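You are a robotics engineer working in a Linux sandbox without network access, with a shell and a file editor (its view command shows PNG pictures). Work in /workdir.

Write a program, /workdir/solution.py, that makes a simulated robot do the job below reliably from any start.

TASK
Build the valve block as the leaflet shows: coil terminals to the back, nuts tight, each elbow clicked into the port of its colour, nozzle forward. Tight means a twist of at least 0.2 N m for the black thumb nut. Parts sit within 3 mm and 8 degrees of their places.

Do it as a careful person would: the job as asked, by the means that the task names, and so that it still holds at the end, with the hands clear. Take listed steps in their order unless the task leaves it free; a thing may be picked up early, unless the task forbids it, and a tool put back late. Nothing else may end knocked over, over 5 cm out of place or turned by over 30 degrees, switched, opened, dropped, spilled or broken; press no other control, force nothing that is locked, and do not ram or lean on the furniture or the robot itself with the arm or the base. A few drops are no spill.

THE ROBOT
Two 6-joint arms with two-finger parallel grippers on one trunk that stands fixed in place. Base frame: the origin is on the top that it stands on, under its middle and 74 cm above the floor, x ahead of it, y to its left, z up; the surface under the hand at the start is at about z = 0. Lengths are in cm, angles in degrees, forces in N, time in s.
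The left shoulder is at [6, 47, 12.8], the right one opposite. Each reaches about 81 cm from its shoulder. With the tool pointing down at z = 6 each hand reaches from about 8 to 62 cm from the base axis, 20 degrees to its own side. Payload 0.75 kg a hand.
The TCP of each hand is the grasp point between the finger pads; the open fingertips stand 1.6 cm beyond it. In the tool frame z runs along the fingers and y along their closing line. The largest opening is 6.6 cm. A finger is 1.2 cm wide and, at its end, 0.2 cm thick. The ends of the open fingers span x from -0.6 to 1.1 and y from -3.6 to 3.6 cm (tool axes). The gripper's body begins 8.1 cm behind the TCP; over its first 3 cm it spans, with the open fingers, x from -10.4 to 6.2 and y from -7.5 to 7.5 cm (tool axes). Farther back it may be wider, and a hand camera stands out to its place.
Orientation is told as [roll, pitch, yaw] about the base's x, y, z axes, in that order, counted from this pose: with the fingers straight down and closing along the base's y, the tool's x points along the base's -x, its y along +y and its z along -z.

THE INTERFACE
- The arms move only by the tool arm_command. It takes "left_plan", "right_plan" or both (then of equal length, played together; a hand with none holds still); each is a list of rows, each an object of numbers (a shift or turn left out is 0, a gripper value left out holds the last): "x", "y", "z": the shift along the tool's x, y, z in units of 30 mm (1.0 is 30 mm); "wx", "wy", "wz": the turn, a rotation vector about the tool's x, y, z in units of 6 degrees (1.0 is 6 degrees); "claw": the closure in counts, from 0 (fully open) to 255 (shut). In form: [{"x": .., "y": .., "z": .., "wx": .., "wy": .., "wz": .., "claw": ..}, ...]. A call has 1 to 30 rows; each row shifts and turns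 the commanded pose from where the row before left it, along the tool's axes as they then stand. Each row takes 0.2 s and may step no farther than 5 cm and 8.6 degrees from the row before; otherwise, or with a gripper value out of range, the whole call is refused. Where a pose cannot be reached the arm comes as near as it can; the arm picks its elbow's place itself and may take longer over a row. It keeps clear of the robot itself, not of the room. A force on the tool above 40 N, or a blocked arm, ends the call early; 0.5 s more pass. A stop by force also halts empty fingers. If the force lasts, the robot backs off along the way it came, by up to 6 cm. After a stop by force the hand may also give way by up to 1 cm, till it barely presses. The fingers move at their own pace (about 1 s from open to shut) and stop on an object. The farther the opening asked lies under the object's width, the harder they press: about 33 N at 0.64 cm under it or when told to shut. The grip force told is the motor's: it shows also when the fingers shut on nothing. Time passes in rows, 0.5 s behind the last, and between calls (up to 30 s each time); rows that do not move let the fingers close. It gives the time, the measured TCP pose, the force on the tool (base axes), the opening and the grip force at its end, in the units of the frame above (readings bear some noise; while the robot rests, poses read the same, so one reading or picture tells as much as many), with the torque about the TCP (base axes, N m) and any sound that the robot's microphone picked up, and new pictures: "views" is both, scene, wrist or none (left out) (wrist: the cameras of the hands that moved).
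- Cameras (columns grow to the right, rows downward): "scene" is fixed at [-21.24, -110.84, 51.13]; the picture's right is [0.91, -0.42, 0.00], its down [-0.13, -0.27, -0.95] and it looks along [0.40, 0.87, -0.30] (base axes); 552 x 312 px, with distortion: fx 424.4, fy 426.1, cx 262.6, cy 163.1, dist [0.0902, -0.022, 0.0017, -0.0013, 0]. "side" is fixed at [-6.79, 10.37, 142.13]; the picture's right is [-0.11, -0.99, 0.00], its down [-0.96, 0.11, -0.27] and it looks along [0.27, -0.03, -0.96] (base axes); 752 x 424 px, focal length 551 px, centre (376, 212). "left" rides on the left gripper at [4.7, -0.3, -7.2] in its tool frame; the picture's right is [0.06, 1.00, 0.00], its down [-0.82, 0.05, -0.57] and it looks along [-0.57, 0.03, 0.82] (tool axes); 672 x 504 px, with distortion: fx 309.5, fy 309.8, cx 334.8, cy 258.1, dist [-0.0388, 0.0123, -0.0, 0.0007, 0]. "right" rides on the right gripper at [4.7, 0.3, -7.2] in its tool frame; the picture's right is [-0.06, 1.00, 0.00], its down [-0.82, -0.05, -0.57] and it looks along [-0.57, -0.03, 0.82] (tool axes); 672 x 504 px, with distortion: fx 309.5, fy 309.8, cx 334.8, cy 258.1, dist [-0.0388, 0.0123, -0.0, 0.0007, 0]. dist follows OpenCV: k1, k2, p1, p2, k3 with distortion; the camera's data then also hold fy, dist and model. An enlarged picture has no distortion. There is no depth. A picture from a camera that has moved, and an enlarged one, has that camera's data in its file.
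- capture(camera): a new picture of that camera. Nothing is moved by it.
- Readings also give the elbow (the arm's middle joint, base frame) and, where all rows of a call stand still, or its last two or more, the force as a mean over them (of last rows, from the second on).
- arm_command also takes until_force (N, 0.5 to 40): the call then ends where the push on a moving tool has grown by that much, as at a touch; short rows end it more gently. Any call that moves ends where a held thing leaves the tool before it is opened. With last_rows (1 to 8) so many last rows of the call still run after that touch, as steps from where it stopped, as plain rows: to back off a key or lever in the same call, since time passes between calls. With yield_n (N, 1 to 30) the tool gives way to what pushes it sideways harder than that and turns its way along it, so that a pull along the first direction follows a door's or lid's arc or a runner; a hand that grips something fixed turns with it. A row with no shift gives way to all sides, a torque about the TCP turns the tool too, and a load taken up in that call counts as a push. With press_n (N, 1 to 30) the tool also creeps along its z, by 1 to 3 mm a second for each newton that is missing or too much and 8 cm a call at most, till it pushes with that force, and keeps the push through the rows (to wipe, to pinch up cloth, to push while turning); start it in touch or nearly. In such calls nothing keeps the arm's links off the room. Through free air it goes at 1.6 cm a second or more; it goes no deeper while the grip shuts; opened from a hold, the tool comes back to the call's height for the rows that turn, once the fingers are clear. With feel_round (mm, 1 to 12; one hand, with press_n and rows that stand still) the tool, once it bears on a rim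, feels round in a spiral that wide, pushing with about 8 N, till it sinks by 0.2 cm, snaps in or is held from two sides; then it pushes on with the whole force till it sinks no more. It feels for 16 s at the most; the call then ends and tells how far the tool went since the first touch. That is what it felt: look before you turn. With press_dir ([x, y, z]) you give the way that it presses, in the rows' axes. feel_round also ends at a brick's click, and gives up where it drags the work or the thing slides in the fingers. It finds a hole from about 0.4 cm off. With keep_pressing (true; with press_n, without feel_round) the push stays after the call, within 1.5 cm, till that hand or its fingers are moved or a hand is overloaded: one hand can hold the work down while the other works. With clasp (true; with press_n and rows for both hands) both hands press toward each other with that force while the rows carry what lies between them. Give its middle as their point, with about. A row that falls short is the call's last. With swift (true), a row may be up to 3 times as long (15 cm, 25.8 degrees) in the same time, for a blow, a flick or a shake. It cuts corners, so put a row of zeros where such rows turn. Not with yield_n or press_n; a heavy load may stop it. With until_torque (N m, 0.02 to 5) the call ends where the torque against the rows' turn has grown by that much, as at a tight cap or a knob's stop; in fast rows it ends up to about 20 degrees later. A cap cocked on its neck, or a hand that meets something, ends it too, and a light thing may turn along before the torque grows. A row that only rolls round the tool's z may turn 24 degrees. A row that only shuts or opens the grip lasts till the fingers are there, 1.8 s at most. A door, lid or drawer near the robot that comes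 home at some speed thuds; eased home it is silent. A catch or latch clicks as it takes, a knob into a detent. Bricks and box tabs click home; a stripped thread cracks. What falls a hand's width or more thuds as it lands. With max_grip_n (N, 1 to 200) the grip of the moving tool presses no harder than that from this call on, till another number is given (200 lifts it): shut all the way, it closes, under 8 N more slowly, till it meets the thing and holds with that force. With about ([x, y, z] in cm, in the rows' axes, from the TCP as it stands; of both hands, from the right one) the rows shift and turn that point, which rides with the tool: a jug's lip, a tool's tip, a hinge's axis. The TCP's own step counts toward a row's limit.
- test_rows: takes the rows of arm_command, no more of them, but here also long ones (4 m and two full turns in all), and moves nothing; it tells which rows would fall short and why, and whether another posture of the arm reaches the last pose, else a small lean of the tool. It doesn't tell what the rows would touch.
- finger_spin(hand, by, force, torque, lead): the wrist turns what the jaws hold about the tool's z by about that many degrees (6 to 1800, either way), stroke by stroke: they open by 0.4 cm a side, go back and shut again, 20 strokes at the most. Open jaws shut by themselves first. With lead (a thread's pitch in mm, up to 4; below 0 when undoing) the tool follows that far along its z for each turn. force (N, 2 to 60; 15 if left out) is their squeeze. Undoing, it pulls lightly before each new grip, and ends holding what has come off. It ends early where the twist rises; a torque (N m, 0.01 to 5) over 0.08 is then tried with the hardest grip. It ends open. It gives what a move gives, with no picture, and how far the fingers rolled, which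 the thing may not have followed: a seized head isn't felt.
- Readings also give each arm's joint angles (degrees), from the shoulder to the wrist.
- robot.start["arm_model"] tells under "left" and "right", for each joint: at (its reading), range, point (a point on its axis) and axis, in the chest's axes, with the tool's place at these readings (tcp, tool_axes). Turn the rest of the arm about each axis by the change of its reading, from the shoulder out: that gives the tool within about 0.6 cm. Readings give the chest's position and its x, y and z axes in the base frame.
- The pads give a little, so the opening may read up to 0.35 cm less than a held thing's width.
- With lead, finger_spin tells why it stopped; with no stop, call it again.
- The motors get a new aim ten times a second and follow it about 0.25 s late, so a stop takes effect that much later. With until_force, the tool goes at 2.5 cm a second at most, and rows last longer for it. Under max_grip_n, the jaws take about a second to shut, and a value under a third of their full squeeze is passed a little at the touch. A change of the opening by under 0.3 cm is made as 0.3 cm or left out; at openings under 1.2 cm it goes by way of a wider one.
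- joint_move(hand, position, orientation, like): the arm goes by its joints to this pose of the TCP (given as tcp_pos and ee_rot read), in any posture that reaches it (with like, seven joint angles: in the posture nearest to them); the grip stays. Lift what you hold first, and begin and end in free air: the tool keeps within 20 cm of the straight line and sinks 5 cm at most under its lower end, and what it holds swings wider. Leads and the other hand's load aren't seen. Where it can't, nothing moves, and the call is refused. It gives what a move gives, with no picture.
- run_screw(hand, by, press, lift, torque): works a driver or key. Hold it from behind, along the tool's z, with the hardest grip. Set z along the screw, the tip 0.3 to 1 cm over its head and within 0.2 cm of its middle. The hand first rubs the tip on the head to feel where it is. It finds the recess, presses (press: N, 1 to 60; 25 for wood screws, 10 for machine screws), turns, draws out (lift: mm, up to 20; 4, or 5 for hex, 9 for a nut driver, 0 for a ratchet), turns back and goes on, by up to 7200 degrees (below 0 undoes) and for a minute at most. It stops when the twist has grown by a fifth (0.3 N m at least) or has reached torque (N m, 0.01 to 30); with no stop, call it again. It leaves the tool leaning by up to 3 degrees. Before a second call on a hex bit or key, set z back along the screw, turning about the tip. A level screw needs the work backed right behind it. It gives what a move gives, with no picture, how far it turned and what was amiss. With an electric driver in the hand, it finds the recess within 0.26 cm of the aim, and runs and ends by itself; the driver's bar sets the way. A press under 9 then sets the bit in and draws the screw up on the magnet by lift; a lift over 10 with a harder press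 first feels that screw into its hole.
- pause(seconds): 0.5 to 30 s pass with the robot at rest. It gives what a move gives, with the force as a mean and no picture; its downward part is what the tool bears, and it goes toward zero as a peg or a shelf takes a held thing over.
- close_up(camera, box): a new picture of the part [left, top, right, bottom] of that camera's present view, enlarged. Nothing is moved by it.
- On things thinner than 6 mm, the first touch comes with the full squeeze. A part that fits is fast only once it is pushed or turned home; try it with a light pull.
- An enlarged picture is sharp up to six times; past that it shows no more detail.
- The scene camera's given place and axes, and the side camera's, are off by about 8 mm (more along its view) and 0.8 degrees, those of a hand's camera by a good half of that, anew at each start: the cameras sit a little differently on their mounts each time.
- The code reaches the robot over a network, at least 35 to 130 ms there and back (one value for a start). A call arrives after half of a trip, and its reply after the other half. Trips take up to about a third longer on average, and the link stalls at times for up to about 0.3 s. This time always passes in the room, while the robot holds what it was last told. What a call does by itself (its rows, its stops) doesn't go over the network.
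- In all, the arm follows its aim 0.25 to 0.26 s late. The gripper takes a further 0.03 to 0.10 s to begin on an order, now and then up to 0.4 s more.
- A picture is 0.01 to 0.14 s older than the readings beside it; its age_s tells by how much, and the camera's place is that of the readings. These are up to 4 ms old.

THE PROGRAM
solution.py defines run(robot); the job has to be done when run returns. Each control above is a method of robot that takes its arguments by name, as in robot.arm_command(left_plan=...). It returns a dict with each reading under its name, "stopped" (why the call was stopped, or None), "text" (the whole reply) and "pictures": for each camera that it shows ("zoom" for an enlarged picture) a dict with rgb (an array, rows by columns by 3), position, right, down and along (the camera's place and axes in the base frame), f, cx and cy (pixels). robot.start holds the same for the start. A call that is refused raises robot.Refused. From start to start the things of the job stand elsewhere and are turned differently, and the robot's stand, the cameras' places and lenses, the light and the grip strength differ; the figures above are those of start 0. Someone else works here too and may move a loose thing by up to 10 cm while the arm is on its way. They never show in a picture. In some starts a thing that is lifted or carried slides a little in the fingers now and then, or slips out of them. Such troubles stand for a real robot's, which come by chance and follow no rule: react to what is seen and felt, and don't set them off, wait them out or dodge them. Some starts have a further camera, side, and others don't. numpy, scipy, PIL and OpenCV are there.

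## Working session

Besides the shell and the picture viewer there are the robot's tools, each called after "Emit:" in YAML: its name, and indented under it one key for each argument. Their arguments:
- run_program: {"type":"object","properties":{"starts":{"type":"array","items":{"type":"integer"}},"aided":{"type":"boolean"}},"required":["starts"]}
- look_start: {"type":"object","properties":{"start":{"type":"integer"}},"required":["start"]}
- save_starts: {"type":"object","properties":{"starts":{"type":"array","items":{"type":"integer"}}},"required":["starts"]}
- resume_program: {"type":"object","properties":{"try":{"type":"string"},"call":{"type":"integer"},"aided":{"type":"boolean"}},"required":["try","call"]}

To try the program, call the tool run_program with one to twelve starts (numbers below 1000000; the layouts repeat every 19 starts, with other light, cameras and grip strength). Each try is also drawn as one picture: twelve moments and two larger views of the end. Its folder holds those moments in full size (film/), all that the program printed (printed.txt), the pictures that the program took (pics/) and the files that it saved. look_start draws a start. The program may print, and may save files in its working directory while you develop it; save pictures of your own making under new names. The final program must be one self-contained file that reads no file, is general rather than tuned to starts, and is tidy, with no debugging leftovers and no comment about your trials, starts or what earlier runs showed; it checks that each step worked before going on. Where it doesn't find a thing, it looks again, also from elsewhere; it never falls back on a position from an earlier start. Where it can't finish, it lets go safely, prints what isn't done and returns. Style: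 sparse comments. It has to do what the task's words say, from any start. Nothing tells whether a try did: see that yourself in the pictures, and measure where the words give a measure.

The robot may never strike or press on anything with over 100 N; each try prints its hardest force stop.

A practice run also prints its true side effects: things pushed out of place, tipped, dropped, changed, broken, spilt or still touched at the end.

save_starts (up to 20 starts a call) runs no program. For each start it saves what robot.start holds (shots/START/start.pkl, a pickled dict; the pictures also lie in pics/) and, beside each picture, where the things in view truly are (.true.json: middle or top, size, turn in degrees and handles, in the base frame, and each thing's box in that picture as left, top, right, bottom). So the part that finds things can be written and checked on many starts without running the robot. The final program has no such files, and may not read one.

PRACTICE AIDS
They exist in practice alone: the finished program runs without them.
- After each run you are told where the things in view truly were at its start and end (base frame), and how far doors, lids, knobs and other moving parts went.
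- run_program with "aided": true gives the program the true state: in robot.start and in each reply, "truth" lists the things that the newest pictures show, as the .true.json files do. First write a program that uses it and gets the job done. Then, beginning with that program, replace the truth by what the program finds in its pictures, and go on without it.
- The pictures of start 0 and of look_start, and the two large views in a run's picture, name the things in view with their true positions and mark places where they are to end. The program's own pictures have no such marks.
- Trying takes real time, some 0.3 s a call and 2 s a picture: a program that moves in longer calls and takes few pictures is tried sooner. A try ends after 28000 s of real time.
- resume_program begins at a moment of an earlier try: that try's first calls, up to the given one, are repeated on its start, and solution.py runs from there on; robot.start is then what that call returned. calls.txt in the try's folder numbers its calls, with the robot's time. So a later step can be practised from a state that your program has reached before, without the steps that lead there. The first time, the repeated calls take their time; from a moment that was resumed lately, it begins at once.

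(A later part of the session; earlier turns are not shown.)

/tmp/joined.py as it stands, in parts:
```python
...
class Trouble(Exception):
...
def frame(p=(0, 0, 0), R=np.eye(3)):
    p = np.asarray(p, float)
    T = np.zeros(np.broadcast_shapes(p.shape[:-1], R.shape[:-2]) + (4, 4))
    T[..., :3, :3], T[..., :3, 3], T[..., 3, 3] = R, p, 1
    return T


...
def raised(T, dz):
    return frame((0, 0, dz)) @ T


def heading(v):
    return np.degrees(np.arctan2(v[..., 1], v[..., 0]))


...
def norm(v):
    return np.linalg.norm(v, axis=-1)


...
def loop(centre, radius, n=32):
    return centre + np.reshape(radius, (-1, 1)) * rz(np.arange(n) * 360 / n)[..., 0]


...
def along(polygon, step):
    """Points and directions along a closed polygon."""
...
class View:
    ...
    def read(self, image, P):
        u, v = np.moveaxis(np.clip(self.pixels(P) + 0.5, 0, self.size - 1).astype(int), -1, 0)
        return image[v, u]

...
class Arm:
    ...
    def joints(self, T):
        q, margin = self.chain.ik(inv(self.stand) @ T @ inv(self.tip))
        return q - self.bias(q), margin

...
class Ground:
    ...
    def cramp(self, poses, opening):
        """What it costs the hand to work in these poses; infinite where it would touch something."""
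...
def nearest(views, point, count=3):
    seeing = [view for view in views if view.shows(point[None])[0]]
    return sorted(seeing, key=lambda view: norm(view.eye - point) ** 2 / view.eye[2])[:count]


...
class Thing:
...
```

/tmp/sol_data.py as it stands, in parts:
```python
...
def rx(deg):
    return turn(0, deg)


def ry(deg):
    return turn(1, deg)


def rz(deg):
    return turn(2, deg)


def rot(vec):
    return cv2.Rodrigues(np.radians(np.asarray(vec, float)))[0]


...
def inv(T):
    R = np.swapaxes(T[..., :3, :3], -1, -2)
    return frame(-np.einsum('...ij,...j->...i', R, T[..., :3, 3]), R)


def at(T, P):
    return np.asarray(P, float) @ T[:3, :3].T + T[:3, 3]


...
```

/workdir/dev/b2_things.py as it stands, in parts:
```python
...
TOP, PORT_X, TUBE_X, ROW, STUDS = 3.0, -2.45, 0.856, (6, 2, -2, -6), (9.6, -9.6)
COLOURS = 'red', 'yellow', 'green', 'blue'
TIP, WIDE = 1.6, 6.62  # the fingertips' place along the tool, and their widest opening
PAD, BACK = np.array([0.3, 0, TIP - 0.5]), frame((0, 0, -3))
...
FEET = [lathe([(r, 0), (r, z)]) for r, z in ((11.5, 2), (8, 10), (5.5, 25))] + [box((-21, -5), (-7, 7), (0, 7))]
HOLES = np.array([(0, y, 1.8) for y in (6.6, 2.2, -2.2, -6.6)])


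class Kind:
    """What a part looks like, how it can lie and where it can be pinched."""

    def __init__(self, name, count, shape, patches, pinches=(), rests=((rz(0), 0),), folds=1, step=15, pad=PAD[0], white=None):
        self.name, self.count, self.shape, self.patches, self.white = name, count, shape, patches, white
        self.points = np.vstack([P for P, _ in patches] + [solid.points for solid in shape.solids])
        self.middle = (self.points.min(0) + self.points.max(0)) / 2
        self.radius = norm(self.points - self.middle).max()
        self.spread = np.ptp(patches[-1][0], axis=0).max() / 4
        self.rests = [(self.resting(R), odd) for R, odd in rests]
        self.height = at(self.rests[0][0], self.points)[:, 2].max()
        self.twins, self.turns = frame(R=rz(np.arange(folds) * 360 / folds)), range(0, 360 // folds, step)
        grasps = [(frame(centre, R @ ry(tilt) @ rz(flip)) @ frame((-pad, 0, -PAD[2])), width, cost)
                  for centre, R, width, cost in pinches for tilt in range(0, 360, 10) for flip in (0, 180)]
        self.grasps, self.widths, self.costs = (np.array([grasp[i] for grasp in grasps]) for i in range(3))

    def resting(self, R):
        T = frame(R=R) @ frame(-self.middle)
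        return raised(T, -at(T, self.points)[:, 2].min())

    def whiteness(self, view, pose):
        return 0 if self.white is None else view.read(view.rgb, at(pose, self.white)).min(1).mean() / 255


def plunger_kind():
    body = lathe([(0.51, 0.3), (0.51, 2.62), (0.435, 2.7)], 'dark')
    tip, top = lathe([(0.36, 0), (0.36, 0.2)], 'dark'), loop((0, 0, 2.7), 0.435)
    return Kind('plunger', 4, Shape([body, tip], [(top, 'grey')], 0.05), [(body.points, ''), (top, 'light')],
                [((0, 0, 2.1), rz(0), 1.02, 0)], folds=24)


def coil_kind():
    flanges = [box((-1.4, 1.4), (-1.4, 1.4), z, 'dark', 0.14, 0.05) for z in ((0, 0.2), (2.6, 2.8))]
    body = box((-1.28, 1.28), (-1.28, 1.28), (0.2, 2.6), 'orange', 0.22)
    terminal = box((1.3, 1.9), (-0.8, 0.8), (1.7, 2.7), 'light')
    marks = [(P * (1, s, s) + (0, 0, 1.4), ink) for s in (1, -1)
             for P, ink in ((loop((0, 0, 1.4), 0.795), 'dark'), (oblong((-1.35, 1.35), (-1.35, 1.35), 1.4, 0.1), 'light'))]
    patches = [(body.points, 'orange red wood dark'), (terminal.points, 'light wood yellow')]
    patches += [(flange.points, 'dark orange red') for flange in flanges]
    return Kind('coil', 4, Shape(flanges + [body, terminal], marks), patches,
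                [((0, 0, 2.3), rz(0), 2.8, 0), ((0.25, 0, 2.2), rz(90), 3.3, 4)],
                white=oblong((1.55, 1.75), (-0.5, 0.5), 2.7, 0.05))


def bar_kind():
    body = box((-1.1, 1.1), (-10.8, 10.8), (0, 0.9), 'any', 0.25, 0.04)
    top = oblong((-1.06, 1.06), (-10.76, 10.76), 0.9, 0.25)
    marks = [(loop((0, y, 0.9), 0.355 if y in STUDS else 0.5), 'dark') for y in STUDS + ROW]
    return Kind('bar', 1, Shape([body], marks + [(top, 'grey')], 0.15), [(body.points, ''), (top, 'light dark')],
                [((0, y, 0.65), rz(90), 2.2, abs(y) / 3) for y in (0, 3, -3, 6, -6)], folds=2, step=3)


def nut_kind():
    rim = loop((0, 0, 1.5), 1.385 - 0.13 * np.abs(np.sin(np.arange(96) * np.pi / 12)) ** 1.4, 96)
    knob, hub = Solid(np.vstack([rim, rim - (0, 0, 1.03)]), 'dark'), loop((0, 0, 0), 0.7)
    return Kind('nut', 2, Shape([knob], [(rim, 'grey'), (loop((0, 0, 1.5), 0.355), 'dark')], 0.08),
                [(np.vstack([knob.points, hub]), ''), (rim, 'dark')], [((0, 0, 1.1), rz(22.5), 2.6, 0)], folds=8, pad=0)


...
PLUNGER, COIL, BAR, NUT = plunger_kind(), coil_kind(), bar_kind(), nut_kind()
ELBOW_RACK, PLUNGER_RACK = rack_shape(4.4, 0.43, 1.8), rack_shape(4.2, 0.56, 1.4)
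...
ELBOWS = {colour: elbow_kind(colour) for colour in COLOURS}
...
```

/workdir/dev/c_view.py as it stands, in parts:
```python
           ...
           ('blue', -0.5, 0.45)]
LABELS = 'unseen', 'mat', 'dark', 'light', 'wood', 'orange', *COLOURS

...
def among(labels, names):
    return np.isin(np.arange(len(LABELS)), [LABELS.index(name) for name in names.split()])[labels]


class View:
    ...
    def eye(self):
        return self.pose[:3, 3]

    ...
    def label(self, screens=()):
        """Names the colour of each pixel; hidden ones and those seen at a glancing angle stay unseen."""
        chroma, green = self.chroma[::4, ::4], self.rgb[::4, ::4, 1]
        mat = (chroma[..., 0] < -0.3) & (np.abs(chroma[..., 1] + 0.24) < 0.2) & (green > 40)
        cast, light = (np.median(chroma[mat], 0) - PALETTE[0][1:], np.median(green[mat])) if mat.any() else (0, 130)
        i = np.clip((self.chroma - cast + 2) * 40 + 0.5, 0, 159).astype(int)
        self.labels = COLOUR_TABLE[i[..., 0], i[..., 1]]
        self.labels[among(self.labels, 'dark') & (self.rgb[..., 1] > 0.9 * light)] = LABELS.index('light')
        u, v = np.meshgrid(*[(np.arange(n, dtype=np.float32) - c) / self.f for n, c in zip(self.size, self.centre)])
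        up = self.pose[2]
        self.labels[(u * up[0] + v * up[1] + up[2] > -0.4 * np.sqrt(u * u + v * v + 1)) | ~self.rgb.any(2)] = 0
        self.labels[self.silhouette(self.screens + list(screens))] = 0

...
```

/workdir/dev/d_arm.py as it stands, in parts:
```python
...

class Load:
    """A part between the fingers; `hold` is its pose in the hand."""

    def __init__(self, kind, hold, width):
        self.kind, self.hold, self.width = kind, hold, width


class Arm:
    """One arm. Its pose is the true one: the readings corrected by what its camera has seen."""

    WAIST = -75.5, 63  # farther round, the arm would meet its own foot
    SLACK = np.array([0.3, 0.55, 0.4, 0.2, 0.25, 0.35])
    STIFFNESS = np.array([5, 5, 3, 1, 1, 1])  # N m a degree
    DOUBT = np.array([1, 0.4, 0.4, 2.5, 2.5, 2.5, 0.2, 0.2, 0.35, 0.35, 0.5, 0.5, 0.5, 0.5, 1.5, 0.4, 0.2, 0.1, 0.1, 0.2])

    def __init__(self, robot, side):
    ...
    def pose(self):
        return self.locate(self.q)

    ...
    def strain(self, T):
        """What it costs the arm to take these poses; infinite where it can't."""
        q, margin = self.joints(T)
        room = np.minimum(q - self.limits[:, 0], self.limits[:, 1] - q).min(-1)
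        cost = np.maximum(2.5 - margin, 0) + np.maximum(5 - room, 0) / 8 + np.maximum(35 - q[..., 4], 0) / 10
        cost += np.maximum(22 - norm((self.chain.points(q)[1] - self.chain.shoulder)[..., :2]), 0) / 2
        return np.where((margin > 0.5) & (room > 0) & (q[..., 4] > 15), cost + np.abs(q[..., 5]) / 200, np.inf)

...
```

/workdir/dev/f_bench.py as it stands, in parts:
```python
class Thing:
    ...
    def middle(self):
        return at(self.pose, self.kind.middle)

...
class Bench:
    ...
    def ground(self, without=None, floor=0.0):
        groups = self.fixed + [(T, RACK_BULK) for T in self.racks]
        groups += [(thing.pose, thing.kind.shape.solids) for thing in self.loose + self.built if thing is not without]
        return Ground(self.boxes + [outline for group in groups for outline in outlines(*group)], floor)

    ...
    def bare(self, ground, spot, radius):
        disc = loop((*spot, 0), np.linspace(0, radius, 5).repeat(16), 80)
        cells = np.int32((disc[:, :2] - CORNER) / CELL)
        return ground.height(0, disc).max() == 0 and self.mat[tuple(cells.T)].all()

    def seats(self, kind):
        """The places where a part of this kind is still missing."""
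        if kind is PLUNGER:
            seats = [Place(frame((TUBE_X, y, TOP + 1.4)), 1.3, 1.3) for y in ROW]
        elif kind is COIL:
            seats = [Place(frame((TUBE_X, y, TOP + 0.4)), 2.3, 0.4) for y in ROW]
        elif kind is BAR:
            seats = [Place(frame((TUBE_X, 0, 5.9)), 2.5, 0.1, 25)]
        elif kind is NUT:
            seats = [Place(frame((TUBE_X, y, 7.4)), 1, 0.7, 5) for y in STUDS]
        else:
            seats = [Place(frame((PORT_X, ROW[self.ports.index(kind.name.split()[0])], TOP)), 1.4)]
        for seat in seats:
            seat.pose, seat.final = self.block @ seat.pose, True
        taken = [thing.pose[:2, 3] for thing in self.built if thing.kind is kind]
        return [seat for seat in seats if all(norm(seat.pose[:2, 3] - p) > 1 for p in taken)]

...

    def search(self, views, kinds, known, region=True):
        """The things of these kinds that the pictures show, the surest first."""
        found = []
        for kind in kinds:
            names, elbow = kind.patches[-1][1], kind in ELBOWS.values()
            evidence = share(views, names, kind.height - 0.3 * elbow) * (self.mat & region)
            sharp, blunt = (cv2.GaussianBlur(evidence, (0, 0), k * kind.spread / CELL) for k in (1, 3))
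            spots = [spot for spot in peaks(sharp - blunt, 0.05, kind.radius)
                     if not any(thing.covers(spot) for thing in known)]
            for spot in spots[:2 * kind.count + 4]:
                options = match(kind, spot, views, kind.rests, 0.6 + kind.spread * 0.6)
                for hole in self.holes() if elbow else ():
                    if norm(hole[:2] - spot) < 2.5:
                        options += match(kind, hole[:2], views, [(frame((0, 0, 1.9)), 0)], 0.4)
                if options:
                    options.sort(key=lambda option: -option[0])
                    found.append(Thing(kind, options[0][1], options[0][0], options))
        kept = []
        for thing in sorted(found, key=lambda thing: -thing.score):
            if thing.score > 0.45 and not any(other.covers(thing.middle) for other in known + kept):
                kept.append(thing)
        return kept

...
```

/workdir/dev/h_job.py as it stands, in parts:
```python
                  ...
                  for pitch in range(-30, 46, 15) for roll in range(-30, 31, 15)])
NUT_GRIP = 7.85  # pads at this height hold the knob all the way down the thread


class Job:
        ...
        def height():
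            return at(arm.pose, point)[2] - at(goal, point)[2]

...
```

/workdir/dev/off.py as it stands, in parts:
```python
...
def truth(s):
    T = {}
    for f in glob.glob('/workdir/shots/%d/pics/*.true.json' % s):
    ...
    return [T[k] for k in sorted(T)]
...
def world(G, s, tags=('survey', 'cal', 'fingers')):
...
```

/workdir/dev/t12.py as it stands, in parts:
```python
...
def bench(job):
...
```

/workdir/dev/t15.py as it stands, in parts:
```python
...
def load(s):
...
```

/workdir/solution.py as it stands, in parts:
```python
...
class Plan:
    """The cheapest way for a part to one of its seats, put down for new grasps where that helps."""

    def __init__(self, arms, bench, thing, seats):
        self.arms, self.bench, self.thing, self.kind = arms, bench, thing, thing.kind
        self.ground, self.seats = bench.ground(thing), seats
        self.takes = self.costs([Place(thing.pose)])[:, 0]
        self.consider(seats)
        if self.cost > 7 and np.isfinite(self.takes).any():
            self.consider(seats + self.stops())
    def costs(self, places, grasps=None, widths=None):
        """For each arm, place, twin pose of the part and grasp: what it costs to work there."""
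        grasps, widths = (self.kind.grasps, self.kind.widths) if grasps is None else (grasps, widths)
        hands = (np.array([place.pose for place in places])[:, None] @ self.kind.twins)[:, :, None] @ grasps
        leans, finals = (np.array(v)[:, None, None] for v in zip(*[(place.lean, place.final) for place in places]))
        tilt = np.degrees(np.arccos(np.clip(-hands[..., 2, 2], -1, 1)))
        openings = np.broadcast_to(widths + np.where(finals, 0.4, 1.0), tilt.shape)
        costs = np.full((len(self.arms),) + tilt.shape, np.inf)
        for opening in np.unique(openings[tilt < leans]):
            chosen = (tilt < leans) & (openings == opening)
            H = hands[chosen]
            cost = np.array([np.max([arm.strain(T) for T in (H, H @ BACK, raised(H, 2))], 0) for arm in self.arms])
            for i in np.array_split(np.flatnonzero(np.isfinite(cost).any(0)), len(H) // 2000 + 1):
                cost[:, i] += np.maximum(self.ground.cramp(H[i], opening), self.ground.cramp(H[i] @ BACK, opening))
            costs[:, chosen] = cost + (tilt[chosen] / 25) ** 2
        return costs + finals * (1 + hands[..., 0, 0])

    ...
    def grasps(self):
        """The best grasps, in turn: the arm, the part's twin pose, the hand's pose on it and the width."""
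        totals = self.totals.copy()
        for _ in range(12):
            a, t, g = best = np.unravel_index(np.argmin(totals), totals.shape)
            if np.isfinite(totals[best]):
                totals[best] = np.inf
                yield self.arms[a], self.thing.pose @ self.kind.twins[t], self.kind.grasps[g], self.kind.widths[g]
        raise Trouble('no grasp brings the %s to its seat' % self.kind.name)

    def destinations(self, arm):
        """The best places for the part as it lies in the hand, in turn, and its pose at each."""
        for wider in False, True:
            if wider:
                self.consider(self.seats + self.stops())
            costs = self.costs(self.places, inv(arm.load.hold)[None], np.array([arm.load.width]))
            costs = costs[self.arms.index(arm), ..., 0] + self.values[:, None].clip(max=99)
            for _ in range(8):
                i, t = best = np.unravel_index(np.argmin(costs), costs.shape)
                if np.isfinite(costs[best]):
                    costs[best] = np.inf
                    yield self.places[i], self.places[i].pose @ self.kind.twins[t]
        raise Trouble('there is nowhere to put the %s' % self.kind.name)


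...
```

```bash
cd /workdir/dev; cat off.py t12.py t15.py t22.py; cat ../lg.sh ../mv.py; ls ../runs | tail -30; ls ..
```

```text
"""Offline helpers: load the code and recorded data."""
import glob, json, pickle, sys, os, time
def code(*extra):
    src = ''.join(open('/workdir/dev/' + f).read() for f in ('a_geo.py b_shape.py b2_things.py c_view.py d_arm.py d2_ground.py'.split() + list(extra) + ['dbg.py']))
    open('/tmp/joined.py', 'w').write(src)
    return compile(src, '/tmp/joined.py', 'exec')
def folder(s):
    return '/workdir/runs/%03d_start%d/' % (14 if s == 0 else 15 if s < 10 else 16, s)
def truth(s):
    T = {}
    for f in glob.glob('/workdir/shots/%d/pics/*.true.json' % s):
        for t in json.load(open(f))['things']:
            T[(t['name'], tuple(t['centre']))] = t
    return [T[k] for k in sorted(T)]
class Fake:
    def __init__(self, s):
        self.start = pickle.load(open(folder(s) + 'spy.pkl', 'rb'))[2]
def logs(s):
    return pickle.load(open(folder(s) + 'log.pkl', 'rb'))
def note(*a): print('  #', *a)
def world(G, s, tags=('survey', 'cal', 'fingers')):
    C = pickle.load(open('/workdir/dev/cal.pkl', 'rb'))[s]
    job = G['Job'](Fake(s)); job.block = C['block']; job.ports = G['COLOURS']; arms = {a.side: a for a in job.arms}; job.views = []
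    for a in job.arms: a.errors, a.tip = C['errors'][a.side]
    for l in logs(s):
        if l['tag'] in tags:
            v = G['View'](l['pic']); v.q, v.opening, v.arm, v.tag = l['q'], l['opening'], arms[l['side']], l['tag']; job.views.append(v.arm.register(v))
    return job
def views(G, run, upto=9999):
    f = open(glob.glob('/workdir/runs/%s*' % run)[0] + '/views.pkl', 'rb'); out = {}
    while True:
        try: l = pickle.load(f)
        except EOFError: return out
        if l["n"] > upto: return out
        if 'fits' in l: out[l['n']].fits = l['fits']; continue
        import cv2
        T = l['pose']; v = G['View'](dict(rgb=cv2.imdecode(l['jpg'], 1), f=l['f'], cx=l['centre'][0], cy=l['centre'][1], position=T[:3, 3], right=T[:3, 0], down=T[:3, 1], along=T[:3, 2]))
        v.hand, v.opening, v.q, v.side = l['hand'], l['opening'], l['q'], l['side']
        v.screens = [(v.hand, s) for s in G['fingers'](v.opening) + G['finger_roots'](v.opening)]; out[l['n']] = v
def checkpoint_job(G, path):
    K = {k.name: k for k in [G['PLUNGER'], G['COIL'], G['BAR'], G['NUT'], G['RACK'], *G['ELBOWS'].values()]}
    class U(pickle.Unpickler):
        def persistent_load(s, i): return None if i in ('robot', 'ground', 'reply') else G[i[1:]] if i[0] == '.' else K[i]
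    return U(open(path, 'rb')).load()
def survey(G, run, upto=None):
    """The job of a run after its survey, and the views of that survey."""
    d = glob.glob('/workdir/runs/%s*' % run)[0]
    n = min(int(os.path.basename(p)[2:-4]) for p in glob.glob(d + '/cp*.pkl'))
    job = checkpoint_job(G, d + '/cp%d.pkl' % n); arms = {a.side: a for a in job.arms}
    V = [v for k, v in views(G, run, n).items() if k <= n]
    for v in V: v.arm = arms[v.side]; v.arm.register(v)
    return job, V
ALL = ('c2_find.py', 'f_bench.py', 'g_plan.py', 'h_job.py')
from off import *
exec(code(*ALL))
def bench(job):
    b=Bench([a.chain.shoulder for a in job.arms]);b.block,b.ports,b.shape=job.block,COLOURS,block_shape(COLOURS);return b
if __name__=='__main__':
  for s in map(int,sys.argv[1:]):
    job=world(globals(),s,('survey','cal'));t0=time.time()
    b=bench(job);b.chart(job.views);t1=time.time();b.update(job.views)
    T=[t for t in truth(s) if any(k in t['name'] for k in('nut','coil','plunger','bar','elbow'))]
    line='%d %.0fs racks %s'%(s,time.time()-t1,[round(at(inv(b.block),r[:3,3])[1]) for r in b.racks]);sc={};bad=[]
    for th in b.loose:
        m=[t for t in T if th.kind.name.split()[0] in t['name'] and th.kind.name.split()[-1] in t['name'] and norm(th.middle[:2]-t['centre'][:2])<1.4]
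        if not m: bad.append('%s %s %.2f'%(th.kind.name,th.middle[:2].round(),th.score));continue
        T.remove(m[0]);sc.setdefault(th.kind.name.split()[-1][0],[]).append(th.score)
    print(line,*['%s%.2f'%(k,min(v)) for k,v in sorted(sc.items())],'extra',bad[:5],'missed',[(t['name'].split()[-1],t['centre'][:2]) for t in T],flush=True)
    pickle.dump(dict(loose=[(t.kind.name,t.pose,t.score) for t in b.loose],racks=b.racks,boxes=b.boxes,tent=b.fixed[-1][0],mat=b.mat),open('/tmp/found%d.pkl'%s,'wb'))
from t12 import *
K={k.name:k for k in [PLUNGER,COIL,BAR,NUT,*ELBOWS.values()]}
def load(s):
    job=world(globals(),s,());f=pickle.load(open('found%d.pkl'%s,'rb'));b=bench(job)
    b.fixed=[(b.block,BLOCK_BULK+b.shape.solids),(np.eye(4),MAST)]+[(frame(p*(1,1,0)),FEET) for p in b.shoulders]+[(f['tent'],TENT)]
    b.boxes,b.racks,b.mat=f['boxes'],f['racks'],f['mat']
    b.loose=[t for t in (Thing(K[n],P,c) for n,P,c in f['loose']) if abs(t.middle[1])<52 and (t.score>.62 or any(norm(t.middle[:2]-u['centre'][:2])<1.6 for u in truth(s)))]
    return job,b
if __name__=='__main__':
  for s in map(int,sys.argv[1:]):
    job,b=load(s);line='%d'%s;t0=time.time()
    for kinds in [PLUNGER],[COIL],[BAR],[NUT],list(ELBOWS.values()):
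        todo=[t for t in b.loose if t.kind in kinds];fails=0
        while todo:
            th=todo.pop(0);kind=th.kind;seats=b.seats(kind)
            if not seats: continue
            p=Plan(job.arms,b,th,seats);c=p.cost
            if np.isfinite(c):
                arm,P,g,w=next(p.grasps());arm.load=Load(kind,inv(g),w);pl,_=next(p.destinations(arm));fails=0
                line+=' %s%.0f%s'%(kind.name.split()[-1][0],c,'' if pl.final else 'R' if pl.depth else '*')
                if pl.final: seats=[pl]
            elif fails<len(todo): todo.append(th);fails+=1;continue
            else: line+=' [%s %s take %.0f]'%(kind.name,th.middle[:2].round(),p.takes.min())
            b.loose.remove(th);b.built.append(Thing(kind,raised(seats[0].pose,-seats[0].drop)))
    print(line,'%.0fs'%(time.time()-t0),flush=True)
from t15 import *
ims=[]
for s,x,y,r in [(2,35,-21,9),(14,37,-18,9),(6,34.4,-0.7,9),(17,51.3,38,9),(6,11,6,17),(8,12,-1,17),(18,8,-5,17),(12,50,5,17)]:
    job=world(globals(),s,('survey','cal'));p=np.array([x,y,1.])
    v=nearest(job.views,p,9); v=min(v,key=lambda v:norm(v.eye[:2]-p[:2])/v.eye[2]-.5*v.shows(loop(p,r*.6)).mean())
    im=cv2.warpPerspective(v.raw,v.homography((x-r,y-r,1),r/200),(400,400),flags=cv2.WARP_INVERSE_MAP|1)[::-1,::-1].copy()
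    _,b=load(s)
    for T,solids in b.fixed:
        for rim,top in outlines(T,solids[:5]): cv2.polylines(im,[np.int32(400-(rim-(x-r,y-r))[:,::-1]*200/r)],True,(255,0,255))
    cv2.putText(im,str(s),(5,20),0,.7,(255,255,0),2);ims.append(im)
cv2.imwrite('/tmp/a.png',np.vstack([np.hstack(ims[:4]),np.hstack(ims[4:])])[...,::-1])
#!/bin/bash
# lg.sh run [pattern]
grep -E "${2:-#|press|finger_spin|click|stop}" /workdir/runs/$1*/spy.txt | sed -E "s/(left|right) joints allow a turn about the tool's z of: \[[^]]*\]//; s/arm_command //; s/advance>//; s/  +/ /g; s/'press_dir': \[[^]]*\],? ?//" | cut -c1-${3:-330}
import sys,glob
from PIL import Image,ImageDraw
d=glob.glob('/workdir/runs/%s*'%sys.argv[1])[0];cols=int(sys.argv[2]);w=int(sys.argv[3]);ims=[]
for n in sys.argv[4:]:
    im=Image.open('%s/v%03d.jpg'%(d,int(n))).convert('RGB');im=im.resize((w,w*3//4),Image.LANCZOS);ImageDraw.Draw(im).text((3,3),n,fill=(255,255,0));ims.append(im)
o=Image.new('RGB',(cols*w,-(-len(ims)//cols)*(w*3//4)))
for i,im in enumerate(ims):o.paste(im,(i%cols*w,i//cols*(w*3//4)))
o.save('/tmp/a.png')
015_start9
016_start10
016_start11
016_start12
016_start13
016_start14
016_start15
016_start16
016_start17
016_start18
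017_start1
018_start1
019_start1
020_start1
021_start1
022_start1
023_start1
024_start1
025_start1
026_start1
027_start1
028_start1
029_start1
030_start1
031_start1
032_start1
033_start0
033_start10
033_start7
033_start9
dev
lg.sh
lm.py
mont.py
mv.py
pics
runs
shots
solution.py
start0
summ.py
```

```bash
cd /workdir/dev; cat > t23.py <<'E'
from t12 import *
for s in map(int,sys.argv[1:]):
    job=world(globals(),s,('survey','cal'));out={}
    for v in job.views:
        chroma, green = v.chroma[::4, ::4], v.rgb[::4, ::4, 1]
        mat = (chroma[..., 0] < -0.3) & (np.abs(chroma[..., 1] + 0.24) < 0.2) & (green > 40); v.light=np.median(green[mat])
    for t in truth(s):
        k='p' if 'plunger' in t['name'] else 'n' if 'nut' in t['name'] else 'b' if 'bar' in t['name'] else None
        if not k: continue
        c=np.array(t['centre'],float);p=c+(0,0,{'p':1.35,'n':.75,'b':.45}[k]);r=[]
        for v in nearest(job.views,p):
            P=loop(p,np.linspace(0,.6,6).repeat(12),72) if k!='n' else loop(p,.8)
            g=v.read(v.rgb,P)[:,1]/v.light; r.append(np.percentile(g,75) if k=='p' else np.median(g))
        out.setdefault(k,[]).append('/'.join('%.1f'%x for x in r))
    print(s,*[k+' '+' '.join(v) for k,v in sorted(out.items())],sep=' | ')
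print([ (t['name'],t['centre']) for t in truth(6) if 'plunger' in t['name']])
E
python3 t23.py 0 1 2 3 4 5 6 7 8 9 10 11 12 13 14 15 16 17 18; python3 -c "
from t15 import *
job,b=load(3);print(job.arms[0].chain.links)
for s in range(19): print(s,round(heading(load(s)[1].block[:3,0])),end='; ')"
```

```text
0 | b 1.4/1.5/1.6 | n 0.5/0.5/0.4 0.5/0.5/0.5 | p 1.6/1.6/1.6 1.4/1.2/1.2 1.5/1.6/1.2 1.1/1.1/1.1
1 | b 2.0/1.6/1.9 | n 0.5/0.6/0.5 0.6/0.6/0.5 | p 1.7/1.7/2.2 2.0/1.5/1.4 1.8/1.3/1.5 1.3/2.0/1.3
2 | b 1.5/1.6/1.4 | n 0.6/0.5/0.5 0.6/0.5/0.5 | p 1.2/1.5/1.3 1.4/1.6/1.7 1.5/1.6/1.5 1.6/1.3/1.6
3 | b 1.5/1.4/1.4 | n 0.5/0.5/0.5 0.5/0.5/0.5 | p 1.4/1.4 1.5/1.4/1.6 1.6/1.4/1.4 1.6/1.6/1.3
4 | b 1.4/1.4/1.5 | n 0.7/0.7/0.4 0.4/0.6/0.4 | p 2.0/1.2 2.2/1.9/2.2 1.8/1.1/1.4 1.0/1.0/1.1
5 | b 1.3/1.3/1.4 | n 0.5/0.7 0.4/0.7/0.4 | p 1.4/1.6/1.3 2.0/1.2/1.2 1.8/1.5/1.1 1.5/1.2/1.0
6 | b 1.4/1.4/1.6 | n 0.6/0.5/0.5 0.5/0.4/0.5 | p 2.0/1.9/1.7 1.7/1.3/1.5 1.0/0.9/0.9 1.0/1.5/1.1
7 | b 1.7/1.5/1.5 | n 0.6/0.5/0.6 0.5/0.4/0.7 | p 1.8/1.4/1.7 2.0/1.7/1.9 1.7/1.6/2.0 1.1/1.2/1.1
8 | b 1.6/1.5/1.4 | n 0.5 0.5/0.5/0.5 | p 1.4/1.3/1.1 1.6/1.3/1.3 1.4/1.4/1.4 1.5/1.5/1.5
9 | b 1.7/1.8 | n 0.5/0.7/0.5 0.5/0.5/0.4 | p 1.8 0.9/1.7/0.8 2.0/1.8/1.7 1.7/2.0/1.5
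10 | b 1.4/1.4/1.7 | n 0.5/0.4 0.5/0.5/0.5 | p 1.6/2.2 1.9/1.4/1.7 2.1/1.3/1.1 1.1/1.0/1.0
11 | b 1.7/1.5/1.8 | n 0.6/0.5/0.4 0.6/0.4/0.5 | p 1.6/2.1 2.2/1.6 1.7/2.4/1.4 1.6/1.4/1.0
12 | b 1.3/1.3/1.4 | n 0.6/0.4/0.5 0.7/0.5/0.4 | p 1.1/1.2/1.7 1.4/1.2/1.4 1.5/1.4/1.0
13 | b 1.6/1.6/1.6 | n 0.5/0.7/0.5 0.5/0.5/0.5 | p 1.4/1.2/1.6 1.4/1.2/1.2 1.5/1.3/1.3 1.5/1.3/1.1
14 | b 1.5/1.4/1.8 | n 0.7/0.5/0.5 0.5/0.6/0.8 | p 1.5/1.2/1.6 1.6/1.7/1.3 1.2/1.5/1.4 1.5/1.2/1.4
15 | b 1.7/1.6/1.4 | n 0.7/0.5/0.7 0.4/0.7/0.5 | p 2.1/1.0/1.5 1.4/2.1/1.5 1.6/1.1/1.3 1.6/1.4/1.6
16 | b 1.7/1.6/1.6 | n 0.5/0.5/0.5 0.6/0.5/0.7 | p 2.3/1.5/1.6 1.2/1.8/1.1 1.6/1.1/1.2 1.0/1.1/1.0
17 | b 1.7/1.2 | n 0.6/0.4/0.4 0.5/0.5/0.7 | p 1.9 1.9/1.7/1.3 1.3/1.3/1.5 1.2/0.8/0.8
18 | b 1.5/1.5/1.4 | n 0.5/0.5/0.5 0.5/0.5/0.5 | p 1.4/1.6/1.2 1.4/1.5/1.5 1.8/1.6/1.6 1.6/1.2/1.2
[('valve plunger', [17.5, 12.4, 1.4]), ('valve plunger', [25.6, 40.1, 1.4]), ('valve plunger', [34.4, -0.7, 1.4]), ('valve plunger', [37.2, 18.3, 1.4])]
(np.float64(30.59176523183976), np.float64(29.999793332621476), np.float64(19.973384790765934))
0 0; 1 0; 2 0; 3 0; 4 0; 5 0; 6 0; 7 0; 8 0; 9 0; 10 0; 11 0; 12 0; 13 0; 14 0; 15 0; 16 0; 17 0; 18 0; 
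```

```bash
cd /workdir/dev; python3 - <<'E'
import re
def sub(f,a,b,n=1):
    s=open(f).read(); assert s.count(a)>=1,(f,a); open(f,'w').write(s.replace(a,b) if n==0 else s.replace(a,b,n))
# grey label
sub('c_view.py',"LABELS = 'unseen', 'mat', 'dark', 'light', 'wood', 'orange', *COLOURS","LABELS = 'unseen', 'mat', 'dark', 'grey', 'light', 'wood', 'orange', *COLOURS")
sub('c_view.py',"""        self.labels[among(self.labels, 'dark') & (self.rgb[..., 1] > 0.9 * light)] = LABELS.index('light')
""","""        self.labels += among(self.labels, 'dark') * np.uint8(np.digitize(self.rgb[..., 1] / light, (0.68, 0.9)))
""")
sub('b2_things.py',"[(body.points, ''), (top, 'light')]","[(body.points, ''), (top, 'grey light')]")
sub('b2_things.py',"'orange red wood dark'","'orange red wood dark grey'")
sub('b2_things.py',"'dark orange red'","'dark grey orange red'")
sub('b2_things.py',"(top, 'light dark')","(top, 'light grey dark')")
sub('b2_things.py',"(rim, 'dark')]","(rim, 'dark grey')]")
# grasps
sub('b2_things.py',"""        grasps = [(frame(centre, R @ ry(tilt) @ rz(flip)) @ frame((-pad, 0, -PAD[2])), width, cost)
                  for centre, R, width, cost in pinches for tilt in range(0, 360, 10) for flip in (0, 180)]
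        self.grasps, self.widths, self.costs = (np.array([grasp[i] for grasp in grasps]) for i in range(3))
""","""        self.grasps = [
            Grasp(self, frame(centre, R @ ry(tilt) @ rz(flip) @ rx(slant)) @ frame((-pad, 0, -PAD[2] - abs(slant) / 60)),
                  width, cost + abs(slant) / 3, slant == 0)
            for centre, R, width, cost in pinches
            for tilt, flip, slant in itertools.product(range(0, 360, 10), (0, 180), (0, 6, -6, 12, -12))]
""")
sub('b2_things.py',"class Kind:",'''class Grasp:
    """The hand's pose on a part. One that is not square to the part's sides only serves to shift it."""

    def __init__(self, kind, hand, width, cost, square):
        self.kind, self.hand, self.width, self.cost, self.square = kind, hand, width, cost, square

    @property
    def hold(self):
        return inv(self.hand)


class Kind:''')
s=open('d_arm.py').read(); i=s.index('class Load:'); j=s.index('class Arm:'); open('d_arm.py','w').write(s[:i]+s[j:])
E
cat > g_plan.py <<'E'


# ---------------------------------------------------------------- choosing grasps

class Place:
    """A pose to let go of a part in. It lies `depth` down a hole or pin of the fixture, and then falls by `drop`."""

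    def __init__(self, pose, fixture=None, depth=0.0, drop=0.0, lean=52, cost=0.0, final=False):
        self.pose, self.fixture, self.depth, self.drop = pose, fixture, depth, drop
        self.lean, self.cost, self.final = lean, cost, final


def column(things, name):
    return np.array([getattr(thing, name) for thing in things])


class Plan:
    """The cheapest way for a part to one of its seats, put down for new grasps where that helps."""

    def __init__(self, arms, bench, thing):
        self.arms, self.bench, self.thing, self.kind = arms, bench, thing, thing.kind
        self.ground, self.seats = bench.ground(thing), bench.seats(thing.kind)
        square = [grasp for grasp in self.kind.grasps if grasp.square]
        self.consider(self.seats, square)
        if self.cost > 7:
            self.consider(self.seats + self.stops(), square)
        if self.cost > 20:
            self.consider(self.places, self.kind.grasps)

    def costs(self, places, grasps):
        """For each arm, place, twin pose of the part and grasp: what it costs to work there."""
        hands = (column(places, 'pose')[:, None] @ self.kind.twins)[:, :, None] @ column(grasps, 'hand')
        leans, finals, depths = (column(places, name)[:, None, None] for name in ('lean', 'final', 'depth'))
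        tilt = np.degrees(np.arccos(np.clip(-hands[..., 2, 2], -1, 1)))
        allowed = (tilt < leans) & (column(grasps, 'square') | (depths == 0))
        openings = np.broadcast_to(column(grasps, 'width') + np.where(finals, 0.4, 1.0), tilt.shape)
        costs = np.full((len(self.arms),) + tilt.shape, np.inf)
        for opening in np.unique(openings[allowed]):
            chosen = allowed & (openings == opening)
            H = hands[chosen]
            cost = np.array([np.max([arm.strain(T) for T in (H, H @ BACK, raised(H, 2))], 0) for arm in self.arms])
            for i in np.array_split(np.flatnonzero(np.isfinite(cost).any(0)), len(H) // 2000 + 1):
                cost[:, i] += np.maximum(self.ground.cramp(H[i], opening), self.ground.cramp(H[i] @ BACK, opening))
            costs[:, chosen] = cost + (tilt[chosen] / 25) ** 2
        return costs + finals * (1 + hands[..., 0, 0])

    def consider(self, places, grasps):
        takes = self.costs([Place(self.thing.pose)], grasps)[:, 0]
        square, finals = column(grasps, 'square'), column(places, 'final')
        useful = square | np.isfinite(takes).any((0, 1))
        self.places, self.choices = places, list(itertools.compress(grasps, useful))
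        table = self.costs(places, self.choices).min(2) + column(self.choices, 'cost')
        self.values = np.where(finals, column(places, 'cost'), np.inf)
        for _ in range(4):
            onward = (table + self.values[:, None]).min(1, keepdims=True)
            self.values = np.where(finals, 0, (table + onward)[..., square[useful]].min((0, 2))) + column(places, 'cost')
        self.totals = takes[..., useful] + onward

    @property
    def cost(self):
        return self.totals.min()

    def stops(self):
        """Bare spots of the mat, and holes, where the part can be put down on its way."""
        kind, spots = self.kind, []
        rests = [rest for rest, odd in kind.rests if odd < 0.1]
        for spot in sorted(itertools.product(range(14, 46, 2), range(-36, 37, 2)), key=lambda p: abs(p[1])):
            if all(norm(np.subtract(spot, other)) > 7 for other in spots) and self.bench.bare(self.ground, spot, 3.5):
                spots.append(spot)
        poses = [frame((*spot, 0), rz(yaw)) @ rest for spot in spots for rest in rests
                 for yaw in range(0, 360 // len(kind.twins), 30)]
        rim = np.vstack([kind.points, along(ConvexHull(kind.points).points, 1)[0]]) if kind is BAR else kind.points
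        stops = [Place(T, cost=4) for T in poses if self.ground.height(2, at(T, rim)).max() == 0]
        if kind in ELBOWS.values():
            others = [thing.middle for thing in self.bench.loose + self.bench.built if thing is not self.thing]
            stops += [place for place in self.bench.holes(kind)
                      if all(norm(place.pose[:2, 3] - other[:2]) > 2.5 for other in others)]
        return stops

    def grasps(self):
        """The best grasps, in turn: the arm, the part's twin pose and the grasp."""
        totals = self.totals.copy()
        for _ in range(12):
            a, t, g = best = np.unravel_index(np.argmin(totals), totals.shape)
            if np.isfinite(totals[best]):
                totals[best] = np.inf
                yield self.arms[a], self.thing.pose @ self.kind.twins[t], self.choices[g]
        raise Trouble('no grasp brings the %s to its seat' % self.kind.name)

    def destinations(self, arm, seats=True):
        """The best places for the part as it lies in the hand, in turn, and its pose at each."""
        for wider in not seats, True:
            if wider:
                self.consider(self.seats + self.stops(), [grasp for grasp in self.kind.grasps if grasp.square])
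            costs = self.costs(self.places, [arm.load])[self.arms.index(arm), ..., 0] + self.values[:, None].clip(max=99)
            costs[column(self.places, 'final') & (not seats)] = np.inf
            for _ in range(8):
                i, t = best = np.unravel_index(np.argmin(costs), costs.shape)
                if np.isfinite(costs[best]):
                    costs[best] = np.inf
                    yield self.places[i], self.places[i].pose @ self.kind.twins[t]
        raise Trouble('there is nowhere to put the %s' % self.kind.name)
E
python3 - <<'E'
def sub(f,a,b,n=1):
    s=open(f).read(); assert s.count(a)>=1,(f,a); open(f,'w').write(s.replace(a,b) if n==0 else s.replace(a,b,n))
s=open('f_bench.py').read(); i=s.index('    def seats(self'); j=s.index('    def search(')
s=s[:i]+'''    def place(self, x, y, z, depth, R=np.eye(3), **options):
        return Place(self.block @ frame((x, y, z), R), (self.shape, self.block), depth, **options)

    def seats(self, kind):
        """The places where a part of this kind is still missing. The nuts may lean a little toward a far arm."""
        if kind is PLUNGER:
            seats = [self.place(TUBE_X, y, TOP + 1.4, 1.3, drop=1.3) for y in ROW]
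        elif kind is COIL:
            seats = [self.place(TUBE_X, y, TOP + 0.4, 2.3, drop=0.4) for y in ROW]
        elif kind is BAR:
            seats = [self.place(TUBE_X, 0, 5.9, 2.5, drop=0.1, lean=25)]
        elif kind is NUT:
            seats = [self.place(TUBE_X, y, NUT_START, 1, rot(lean * np.array([-0.8 * side, -0.6, 0])), drop=0.7, lean=8, cost=lean)
                     for y in STUDS for lean, side in ((0, 0), (3, 1), (3, -1), (5, 1), (5, -1))]
        else:
            seats = [self.place(PORT_X, ROW[self.ports.index(kind.name.split()[0])], TOP, 1.4)]
        for seat in seats:
            seat.final = True
        taken = [thing.pose[:2, 3] for thing in self.built if thing.kind is kind]
        return [seat for seat in seats if all(norm(seat.pose[:2, 3] - p) > 1 for p in taken)]

    def holes(self, kind):
        """Where an elbow can stand: in its rack or, if the arms share no other place, loosely in another port."""
        holes = [Place(frame(hole, rz(yaw)), (ELBOW_RACK, rack), 1.3, cost=2)
                 for rack in self.racks[:1] for hole in at(rack, HOLES) for yaw in range(0, 360, 30)]
        return holes + [self.place(PORT_X, y, TOP + 0.4, 1, rz(yaw), cost=12) for y, colour in zip(ROW, self.ports)
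                        if kind is not ELBOWS[colour] for yaw in (-60, -30, 0, 30, 60)]

'''+s[j:]
s=s.replace('''                for hole in self.holes() if elbow else ():''','''                for hole in at(self.racks[0], HOLES) if elbow and self.racks else ():''')
open('f_bench.py','w').write(s)
sub('b2_things.py',"HOLES = np.array([(0, y, 1.8)","HOLES = np.array([(0, y, 1.9)")
sub('b2_things.py',"COLOURS = 'red'","NUT_START, NUT_GRIP = 7.4, 7.85  # pads at this height hold the knob all the way down the thread\nCOLOURS = 'red'")
sub('h_job.py',"NUT_GRIP = 7.85  # pads at this height hold the knob all the way down the thread\n","")
sub('t15.py',"p=Plan(job.arms,b,th,seats)","p=Plan(job.arms,b,th)")
sub('t15.py',"arm,P,g,w=next(p.grasps());arm.load=Load(kind,inv(g),w)","arm,P,g=next(p.grasps());arm.load=g")
sub('t15.py',"'' if pl.final else 'R' if pl.depth else '*')","('' if pl.final else 'P' if pl.depth==1 else 'R' if pl.depth else '*')+'/'*(not g.square)+'L'*(pl.final and pl.cost>0))")
sub('t15.py',"' [%s %s take %.0f]'%(kind.name,th.middle[:2].round(),p.takes.min())","' [%s %s]'%(kind.name,th.middle[:2].round())")
sub('t15.py',"todo=[t for t in b.loose if t.kind in kinds]","todo=[t for k in kinds for t in b.loose if t.kind is k]")
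E
(python3 t12.py 0 1 2 3 4 5 6 7 8 9 > /tmp/o1 & python3 t12.py 10 11 12 13 14 15 16 17 18 > /tmp/o2; wait); cat /tmp/o1 /tmp/o2; cp /tmp/found*.pkl .
```

```text
0 13s racks [-27, 27] b0.72 c0.73 e0.77 n0.82 p0.83 extra [] missed []
1 12s racks [-27, 28] b0.80 c0.67 e0.84 n0.88 p0.87 extra ['plunger [ 46. -48.] 0.54'] missed []
2 12s racks [-28, 27] b0.77 c0.74 e0.83 n0.87 p0.80 extra ['bar [29. 59.] 0.79', 'plunger [59. 63.] 0.82'] missed []
3 14s racks [-27, 28] b0.82 c0.75 e0.83 n0.85 p0.89 extra ['nut [ 56. -39.] 0.54'] missed []
4 15s racks [-27, 27] b0.72 c0.60 e0.82 n0.85 p0.87 extra ['coil [ 42. -46.] 0.59'] missed []
5 14s racks [-28, 27] b0.79 c0.62 e0.72 n0.85 p0.86 extra ['plunger [ 39. -63.] 0.58', 'plunger [ 41. -44.] 0.47'] missed []
6 13s racks [-27, 27] b0.75 c0.66 e0.74 n0.83 p0.82 extra ['coil [ 42. -40.] 0.46', 'plunger [61. 40.] 0.66'] missed []
7 12s racks [-27, 27] b0.63 c0.65 e0.81 n0.84 p0.86 extra ['plunger [ 35. -17.] 0.49'] missed []
8 13s racks [-27, 27] b0.71 c0.75 e0.85 n0.85 p0.82 extra [] missed []
9 11s racks [-28, 28] b0.72 c0.71 e0.72 n0.78 p0.85 extra ['plunger [ 41. -53.] 0.53'] missed []
10 13s racks [-27, 27] b0.76 c0.64 e0.84 n0.78 p0.87 extra ['blue elbow [47. 50.] 0.54', 'plunger [ 46. -48.] 0.48'] missed []
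11 12s racks [-27, 27] b0.73 c0.65 e0.83 n0.84 p0.85 extra ['plunger [ 46. -48.] 0.46'] missed []
12 17s racks [-27, 27] b0.82 c0.73 e0.79 n0.81 p0.78 extra ['nut [ 56. -49.] 0.47', 'plunger [20. 22.] 0.98'] missed []
13 19s racks [-27, 28] b0.69 c0.72 e0.70 n0.85 p0.83 extra ['bar [57. 61.] 0.47', 'blue elbow [56. 48.] 0.57'] missed []
14 15s racks [-27, 27] b0.80 c0.55 e0.78 n0.86 p0.79 extra [] missed []
15 14s racks [-28, 27] b0.69 c0.73 e0.80 n0.88 p0.87 extra ['plunger [ 39. -63.] 0.82', 'plunger [ 12. -62.] 0.45'] missed []
16 14s racks [-28, 27] b0.68 c0.68 e0.69 n0.86 p0.81 extra [] missed []
17 13s racks [-27, 27] b0.80 c0.65 e0.70 n0.84 p0.67 extra ['plunger [ 39. -62.] 0.51', 'plunger [58. 16.] 0.48'] missed []
18 11s racks [-27, 28] b0.61 c0.69 e0.64 n0.86 p0.89 extra [] missed []
```

```bash
cd /workdir/dev; (python3 t15.py 0 1 2 3 4 5 6 7 8 9 > /tmp/o1 2>&1 & python3 t15.py 10 11 12 13 14 15 16 17 18 > /tmp/o2 2>&1; wait); cat /tmp/o1 /tmp/o2
```

```text
0 p0 p1 p2 p3 c7 c2 c2 c7* b3 n5 n1 e24* e13R e18* e18* 32s
1 p0 p1 p1 p1 c5 c7 c2 c3 b2 n1 n5* e18* e12R e13R e12R 18s
2 p0 p1 p2 p7 c3 c4 c2 c8* b2 n1 n15* e24*/ e13R 17s
3 p0 p0 p0 p1 c1 c1 c1 c4 b2 n1 n12* e22R e23R e23* e13R 50s
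4 p2 p0 p0 p0 c1 c2 c2 c5 b16* n8* n1 e31* e18* e12R e18* 23s
5 p0 p0 p0 p1 c1 c1 c2 c2 b4 n9* n1 e26R e19* e19* e13R 20s
6 p1 p0 p1 p0 c9 c1 c6 c2 b14*/ n4L n1 e19* e19* e19* e22* 22s
7 p0 p0 p0 p2 c4 c1 c4 c3 b2 n1 n1 e19* e13R e11R e14R 19s
8 p1 p0 p2 p3 c1 c3 c3 c11 [bar [12. -1.]] n1 n16* e20* e12R e18* e18* 16s
9 p5 p2 p1 p5 c1 c3 c2 c7* b16* n7* n3 e13R e17* e17* e14R 16s
10 p1 p0 p0 p1 c3 c1 c8 c6 b4 n1 n6* e20* e18* e12R e12R 24s
11 p2 p1 p1 p8 c2 c2 c5 c5 b2 n7L n6* e12R e14R e17* e13R 19s
12 p0 p0 p1 p2 c1 c3 c3 c7* b15*/ n1 n5* e22* e18* e12R e18* 39s
13 p0 p1 p2 p4 c11* c2 c6 c7* b3 n1 n6* e15R e18* e12R e17* 28s
14 p0 p0 p0 p1 c10 c5 c1 c3 b3 n1 n6* e25*/ e18* e12R e18* 21s
15 p4 p0 p0 p0 c2 c1 c3 c2 b4 n9* n1 e31* e18* e19* e12R 23s
16 p0 p1 p1 p1 c1 c1 c2 c2 b2 n1 n5* e29* e21* e1 e1 23s
17 p2 p0 p0 p1 c9 c1 c3 c2 b14* n1 n8* e31* e21* e13R e2 22s
18 p0 p1 p1 p2 c13 c10* c2 c2 [bar [ 8. -5.]] n7* n3 e18* e14R e20* [red elbow [ 26. -18.]] 20s
```

```bash
cd /workdir/dev; cat > t24.py <<'E'
from t15 import *
print([(t['name'],t['centre']) for t in truth(2) if 'elbow' in t['name']])
print([(t['name'],t['centre']) for t in truth(12) if norm(np.array(t['centre'][:2])-(20,22))<8])
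for s,kind in (8,BAR),(18,BAR),(18,ELBOWS['red']):
    job,b=load(s)
    for k in [PLUNGER,COIL]+([BAR,NUT] if kind is not BAR else []):
        for th in [t for t in b.loose if t.kind is k]:
            b.loose.remove(th)
            if b.seats(k): st=b.seats(k)[0]; b.built.append(Thing(k,raised(st.pose,-st.drop)))
    th=[t for t in b.loose if t.kind is kind][0];p=Plan(job.arms,b,th)
    tk=p.costs([Place(th.pose)],kind.grasps)
    print(s,th.middle.round(1),heading(th.pose[:3,0]),th.pose[2,:3].round(1),'takes',np.isfinite(tk).sum((1,2,3)),tk.min(),'stops',len(p.places),'finite values',np.isfinite(p.values).sum(),{tuple(pl.pose[:2,3].round()) .__repr__().replace('np.float64','') for pl,v in zip(p.places,p.values) if np.isfinite(v)})
E
python3 t24.py
```

```text
[('blue hose elbow', [41.4, -37.6, 0.8]), ('green hose elbow', [20.4, -52.2, 0.8]), ('red hose elbow', [29.2, -55.3, 0.8]), ('yellow hose elbow', [34.5, -20.7, 0.8])]
[('valve coil', [19.9, 18.1, 1.4])]
8 [12.  -1.   0.4] 168.0 [0. 0. 1.] takes [0 0] inf stops 48 finite values 47 {'((18.0), (-30.0))', '((18.0), (14.0))', '((14.0), (-8.0))', '((26.0), (26.0))', '((14.0), (0.0))', '((22.0), (20.0))', '((18.0), (26.0))', '((27.0), (-5.0))', '((14.0), (8.0))', '((14.0), (32.0))', '((14.0), (-16.0))', '((28.0), (36.0))', '((44.0), (30.0))', '((38.0), (26.0))', '((36.0), (34.0))', '((14.0), (-24.0))', '((14.0), (20.0))', '((22.0), (32.0))'}
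18 [ 7.9 -4.7  0.4] 3.0000000000000004 [0. 0. 1.] takes [0 0] inf stops 18 finite values 18 {'((44.0), (-28.0))', '((14.0), (18.0))', '((44.0), (34.0))', '((14.0), (34.0))', '((38.0), (-34.0))', '((22.0), (36.0))', '((22.0), (28.0))', '((14.0), (26.0))', '((32.0), (34.0))', '((22.0), (-0.0))', '((14.0), (-24.0))'}
18 [ 26.1 -17.8   0.8] 165.0 [ 0. -1.  0.] takes [ 0 18] 2.8815192046838076 stops 678 finite values 1 {'((19.0), (6.0))'}
```

```bash
cd /workdir/dev; cat >> t24.py <<'E'
sq=[g for g in kind.grasps if g.square];c=p.costs(p.seats,sq)[:,0,0]
for a in 0,1: print([(i//72,i%72//2*10,i%2,round(c[a,i],1)) for i in np.flatnonzero(np.isfinite(c[a]))])
H=p.seats[0].pose@column(sq,'hand')[[0,1,2,3,70,71]]
print([job.arms[0].strain(T) for T in (H,H@BACK,raised(H,2))],p.ground.cramp(H,2.0),p.ground.cramp(H@BACK,2.0),job.arms[0].joints(H)[0].round(),job.arms[0].limits, b.block[:3,3])
print([(t.kind.name,t.middle.round(1)) for t in b.built+b.loose if norm(t.middle[:2]-(19,6))<8])
E
python3 t24.py | tail -n +6
```

```text
[(np.int64(0), np.int64(180), np.int64(1), np.float64(3.8))]
[]
[array([inf, inf, inf, inf, inf, inf]), array([inf, inf, inf, inf, inf, inf]), array([inf, inf, inf, inf, inf, inf])] [inf inf inf inf inf inf] [inf inf inf inf inf inf] [[ -74.   83.   72.  181.  155. -106.]
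 [ -73.   84.   71.  181.  154.   73.]
 [ -79.   82.   75.  158.  153. -122.]
 [ -78.   82.   75.  159.  152.   58.]
 [ -70.   84.   69. -157.  154.  -90.]
 [ -69.   84.   68. -157.  154.   88.]] [[ -75.5   63. ]
 [ -99.    65. ]
 [   7.   173. ]
 [-170.   170. ]
 [-100.   121. ]
 [-170.   170. ]] [21.08  -0.195  0.   ]
[('plunger', array([21.9,  5.8,  4.5])), ('plunger', array([21.9,  1.8,  4.5])), ('coil', array([22.2,  5.8,  4.4])), ('coil', array([22.2,  1.8,  4.4])), ('bar', array([21.9, -0.2,  6.3])), ('nut', array([22. ,  9.4,  7.4]))]
```

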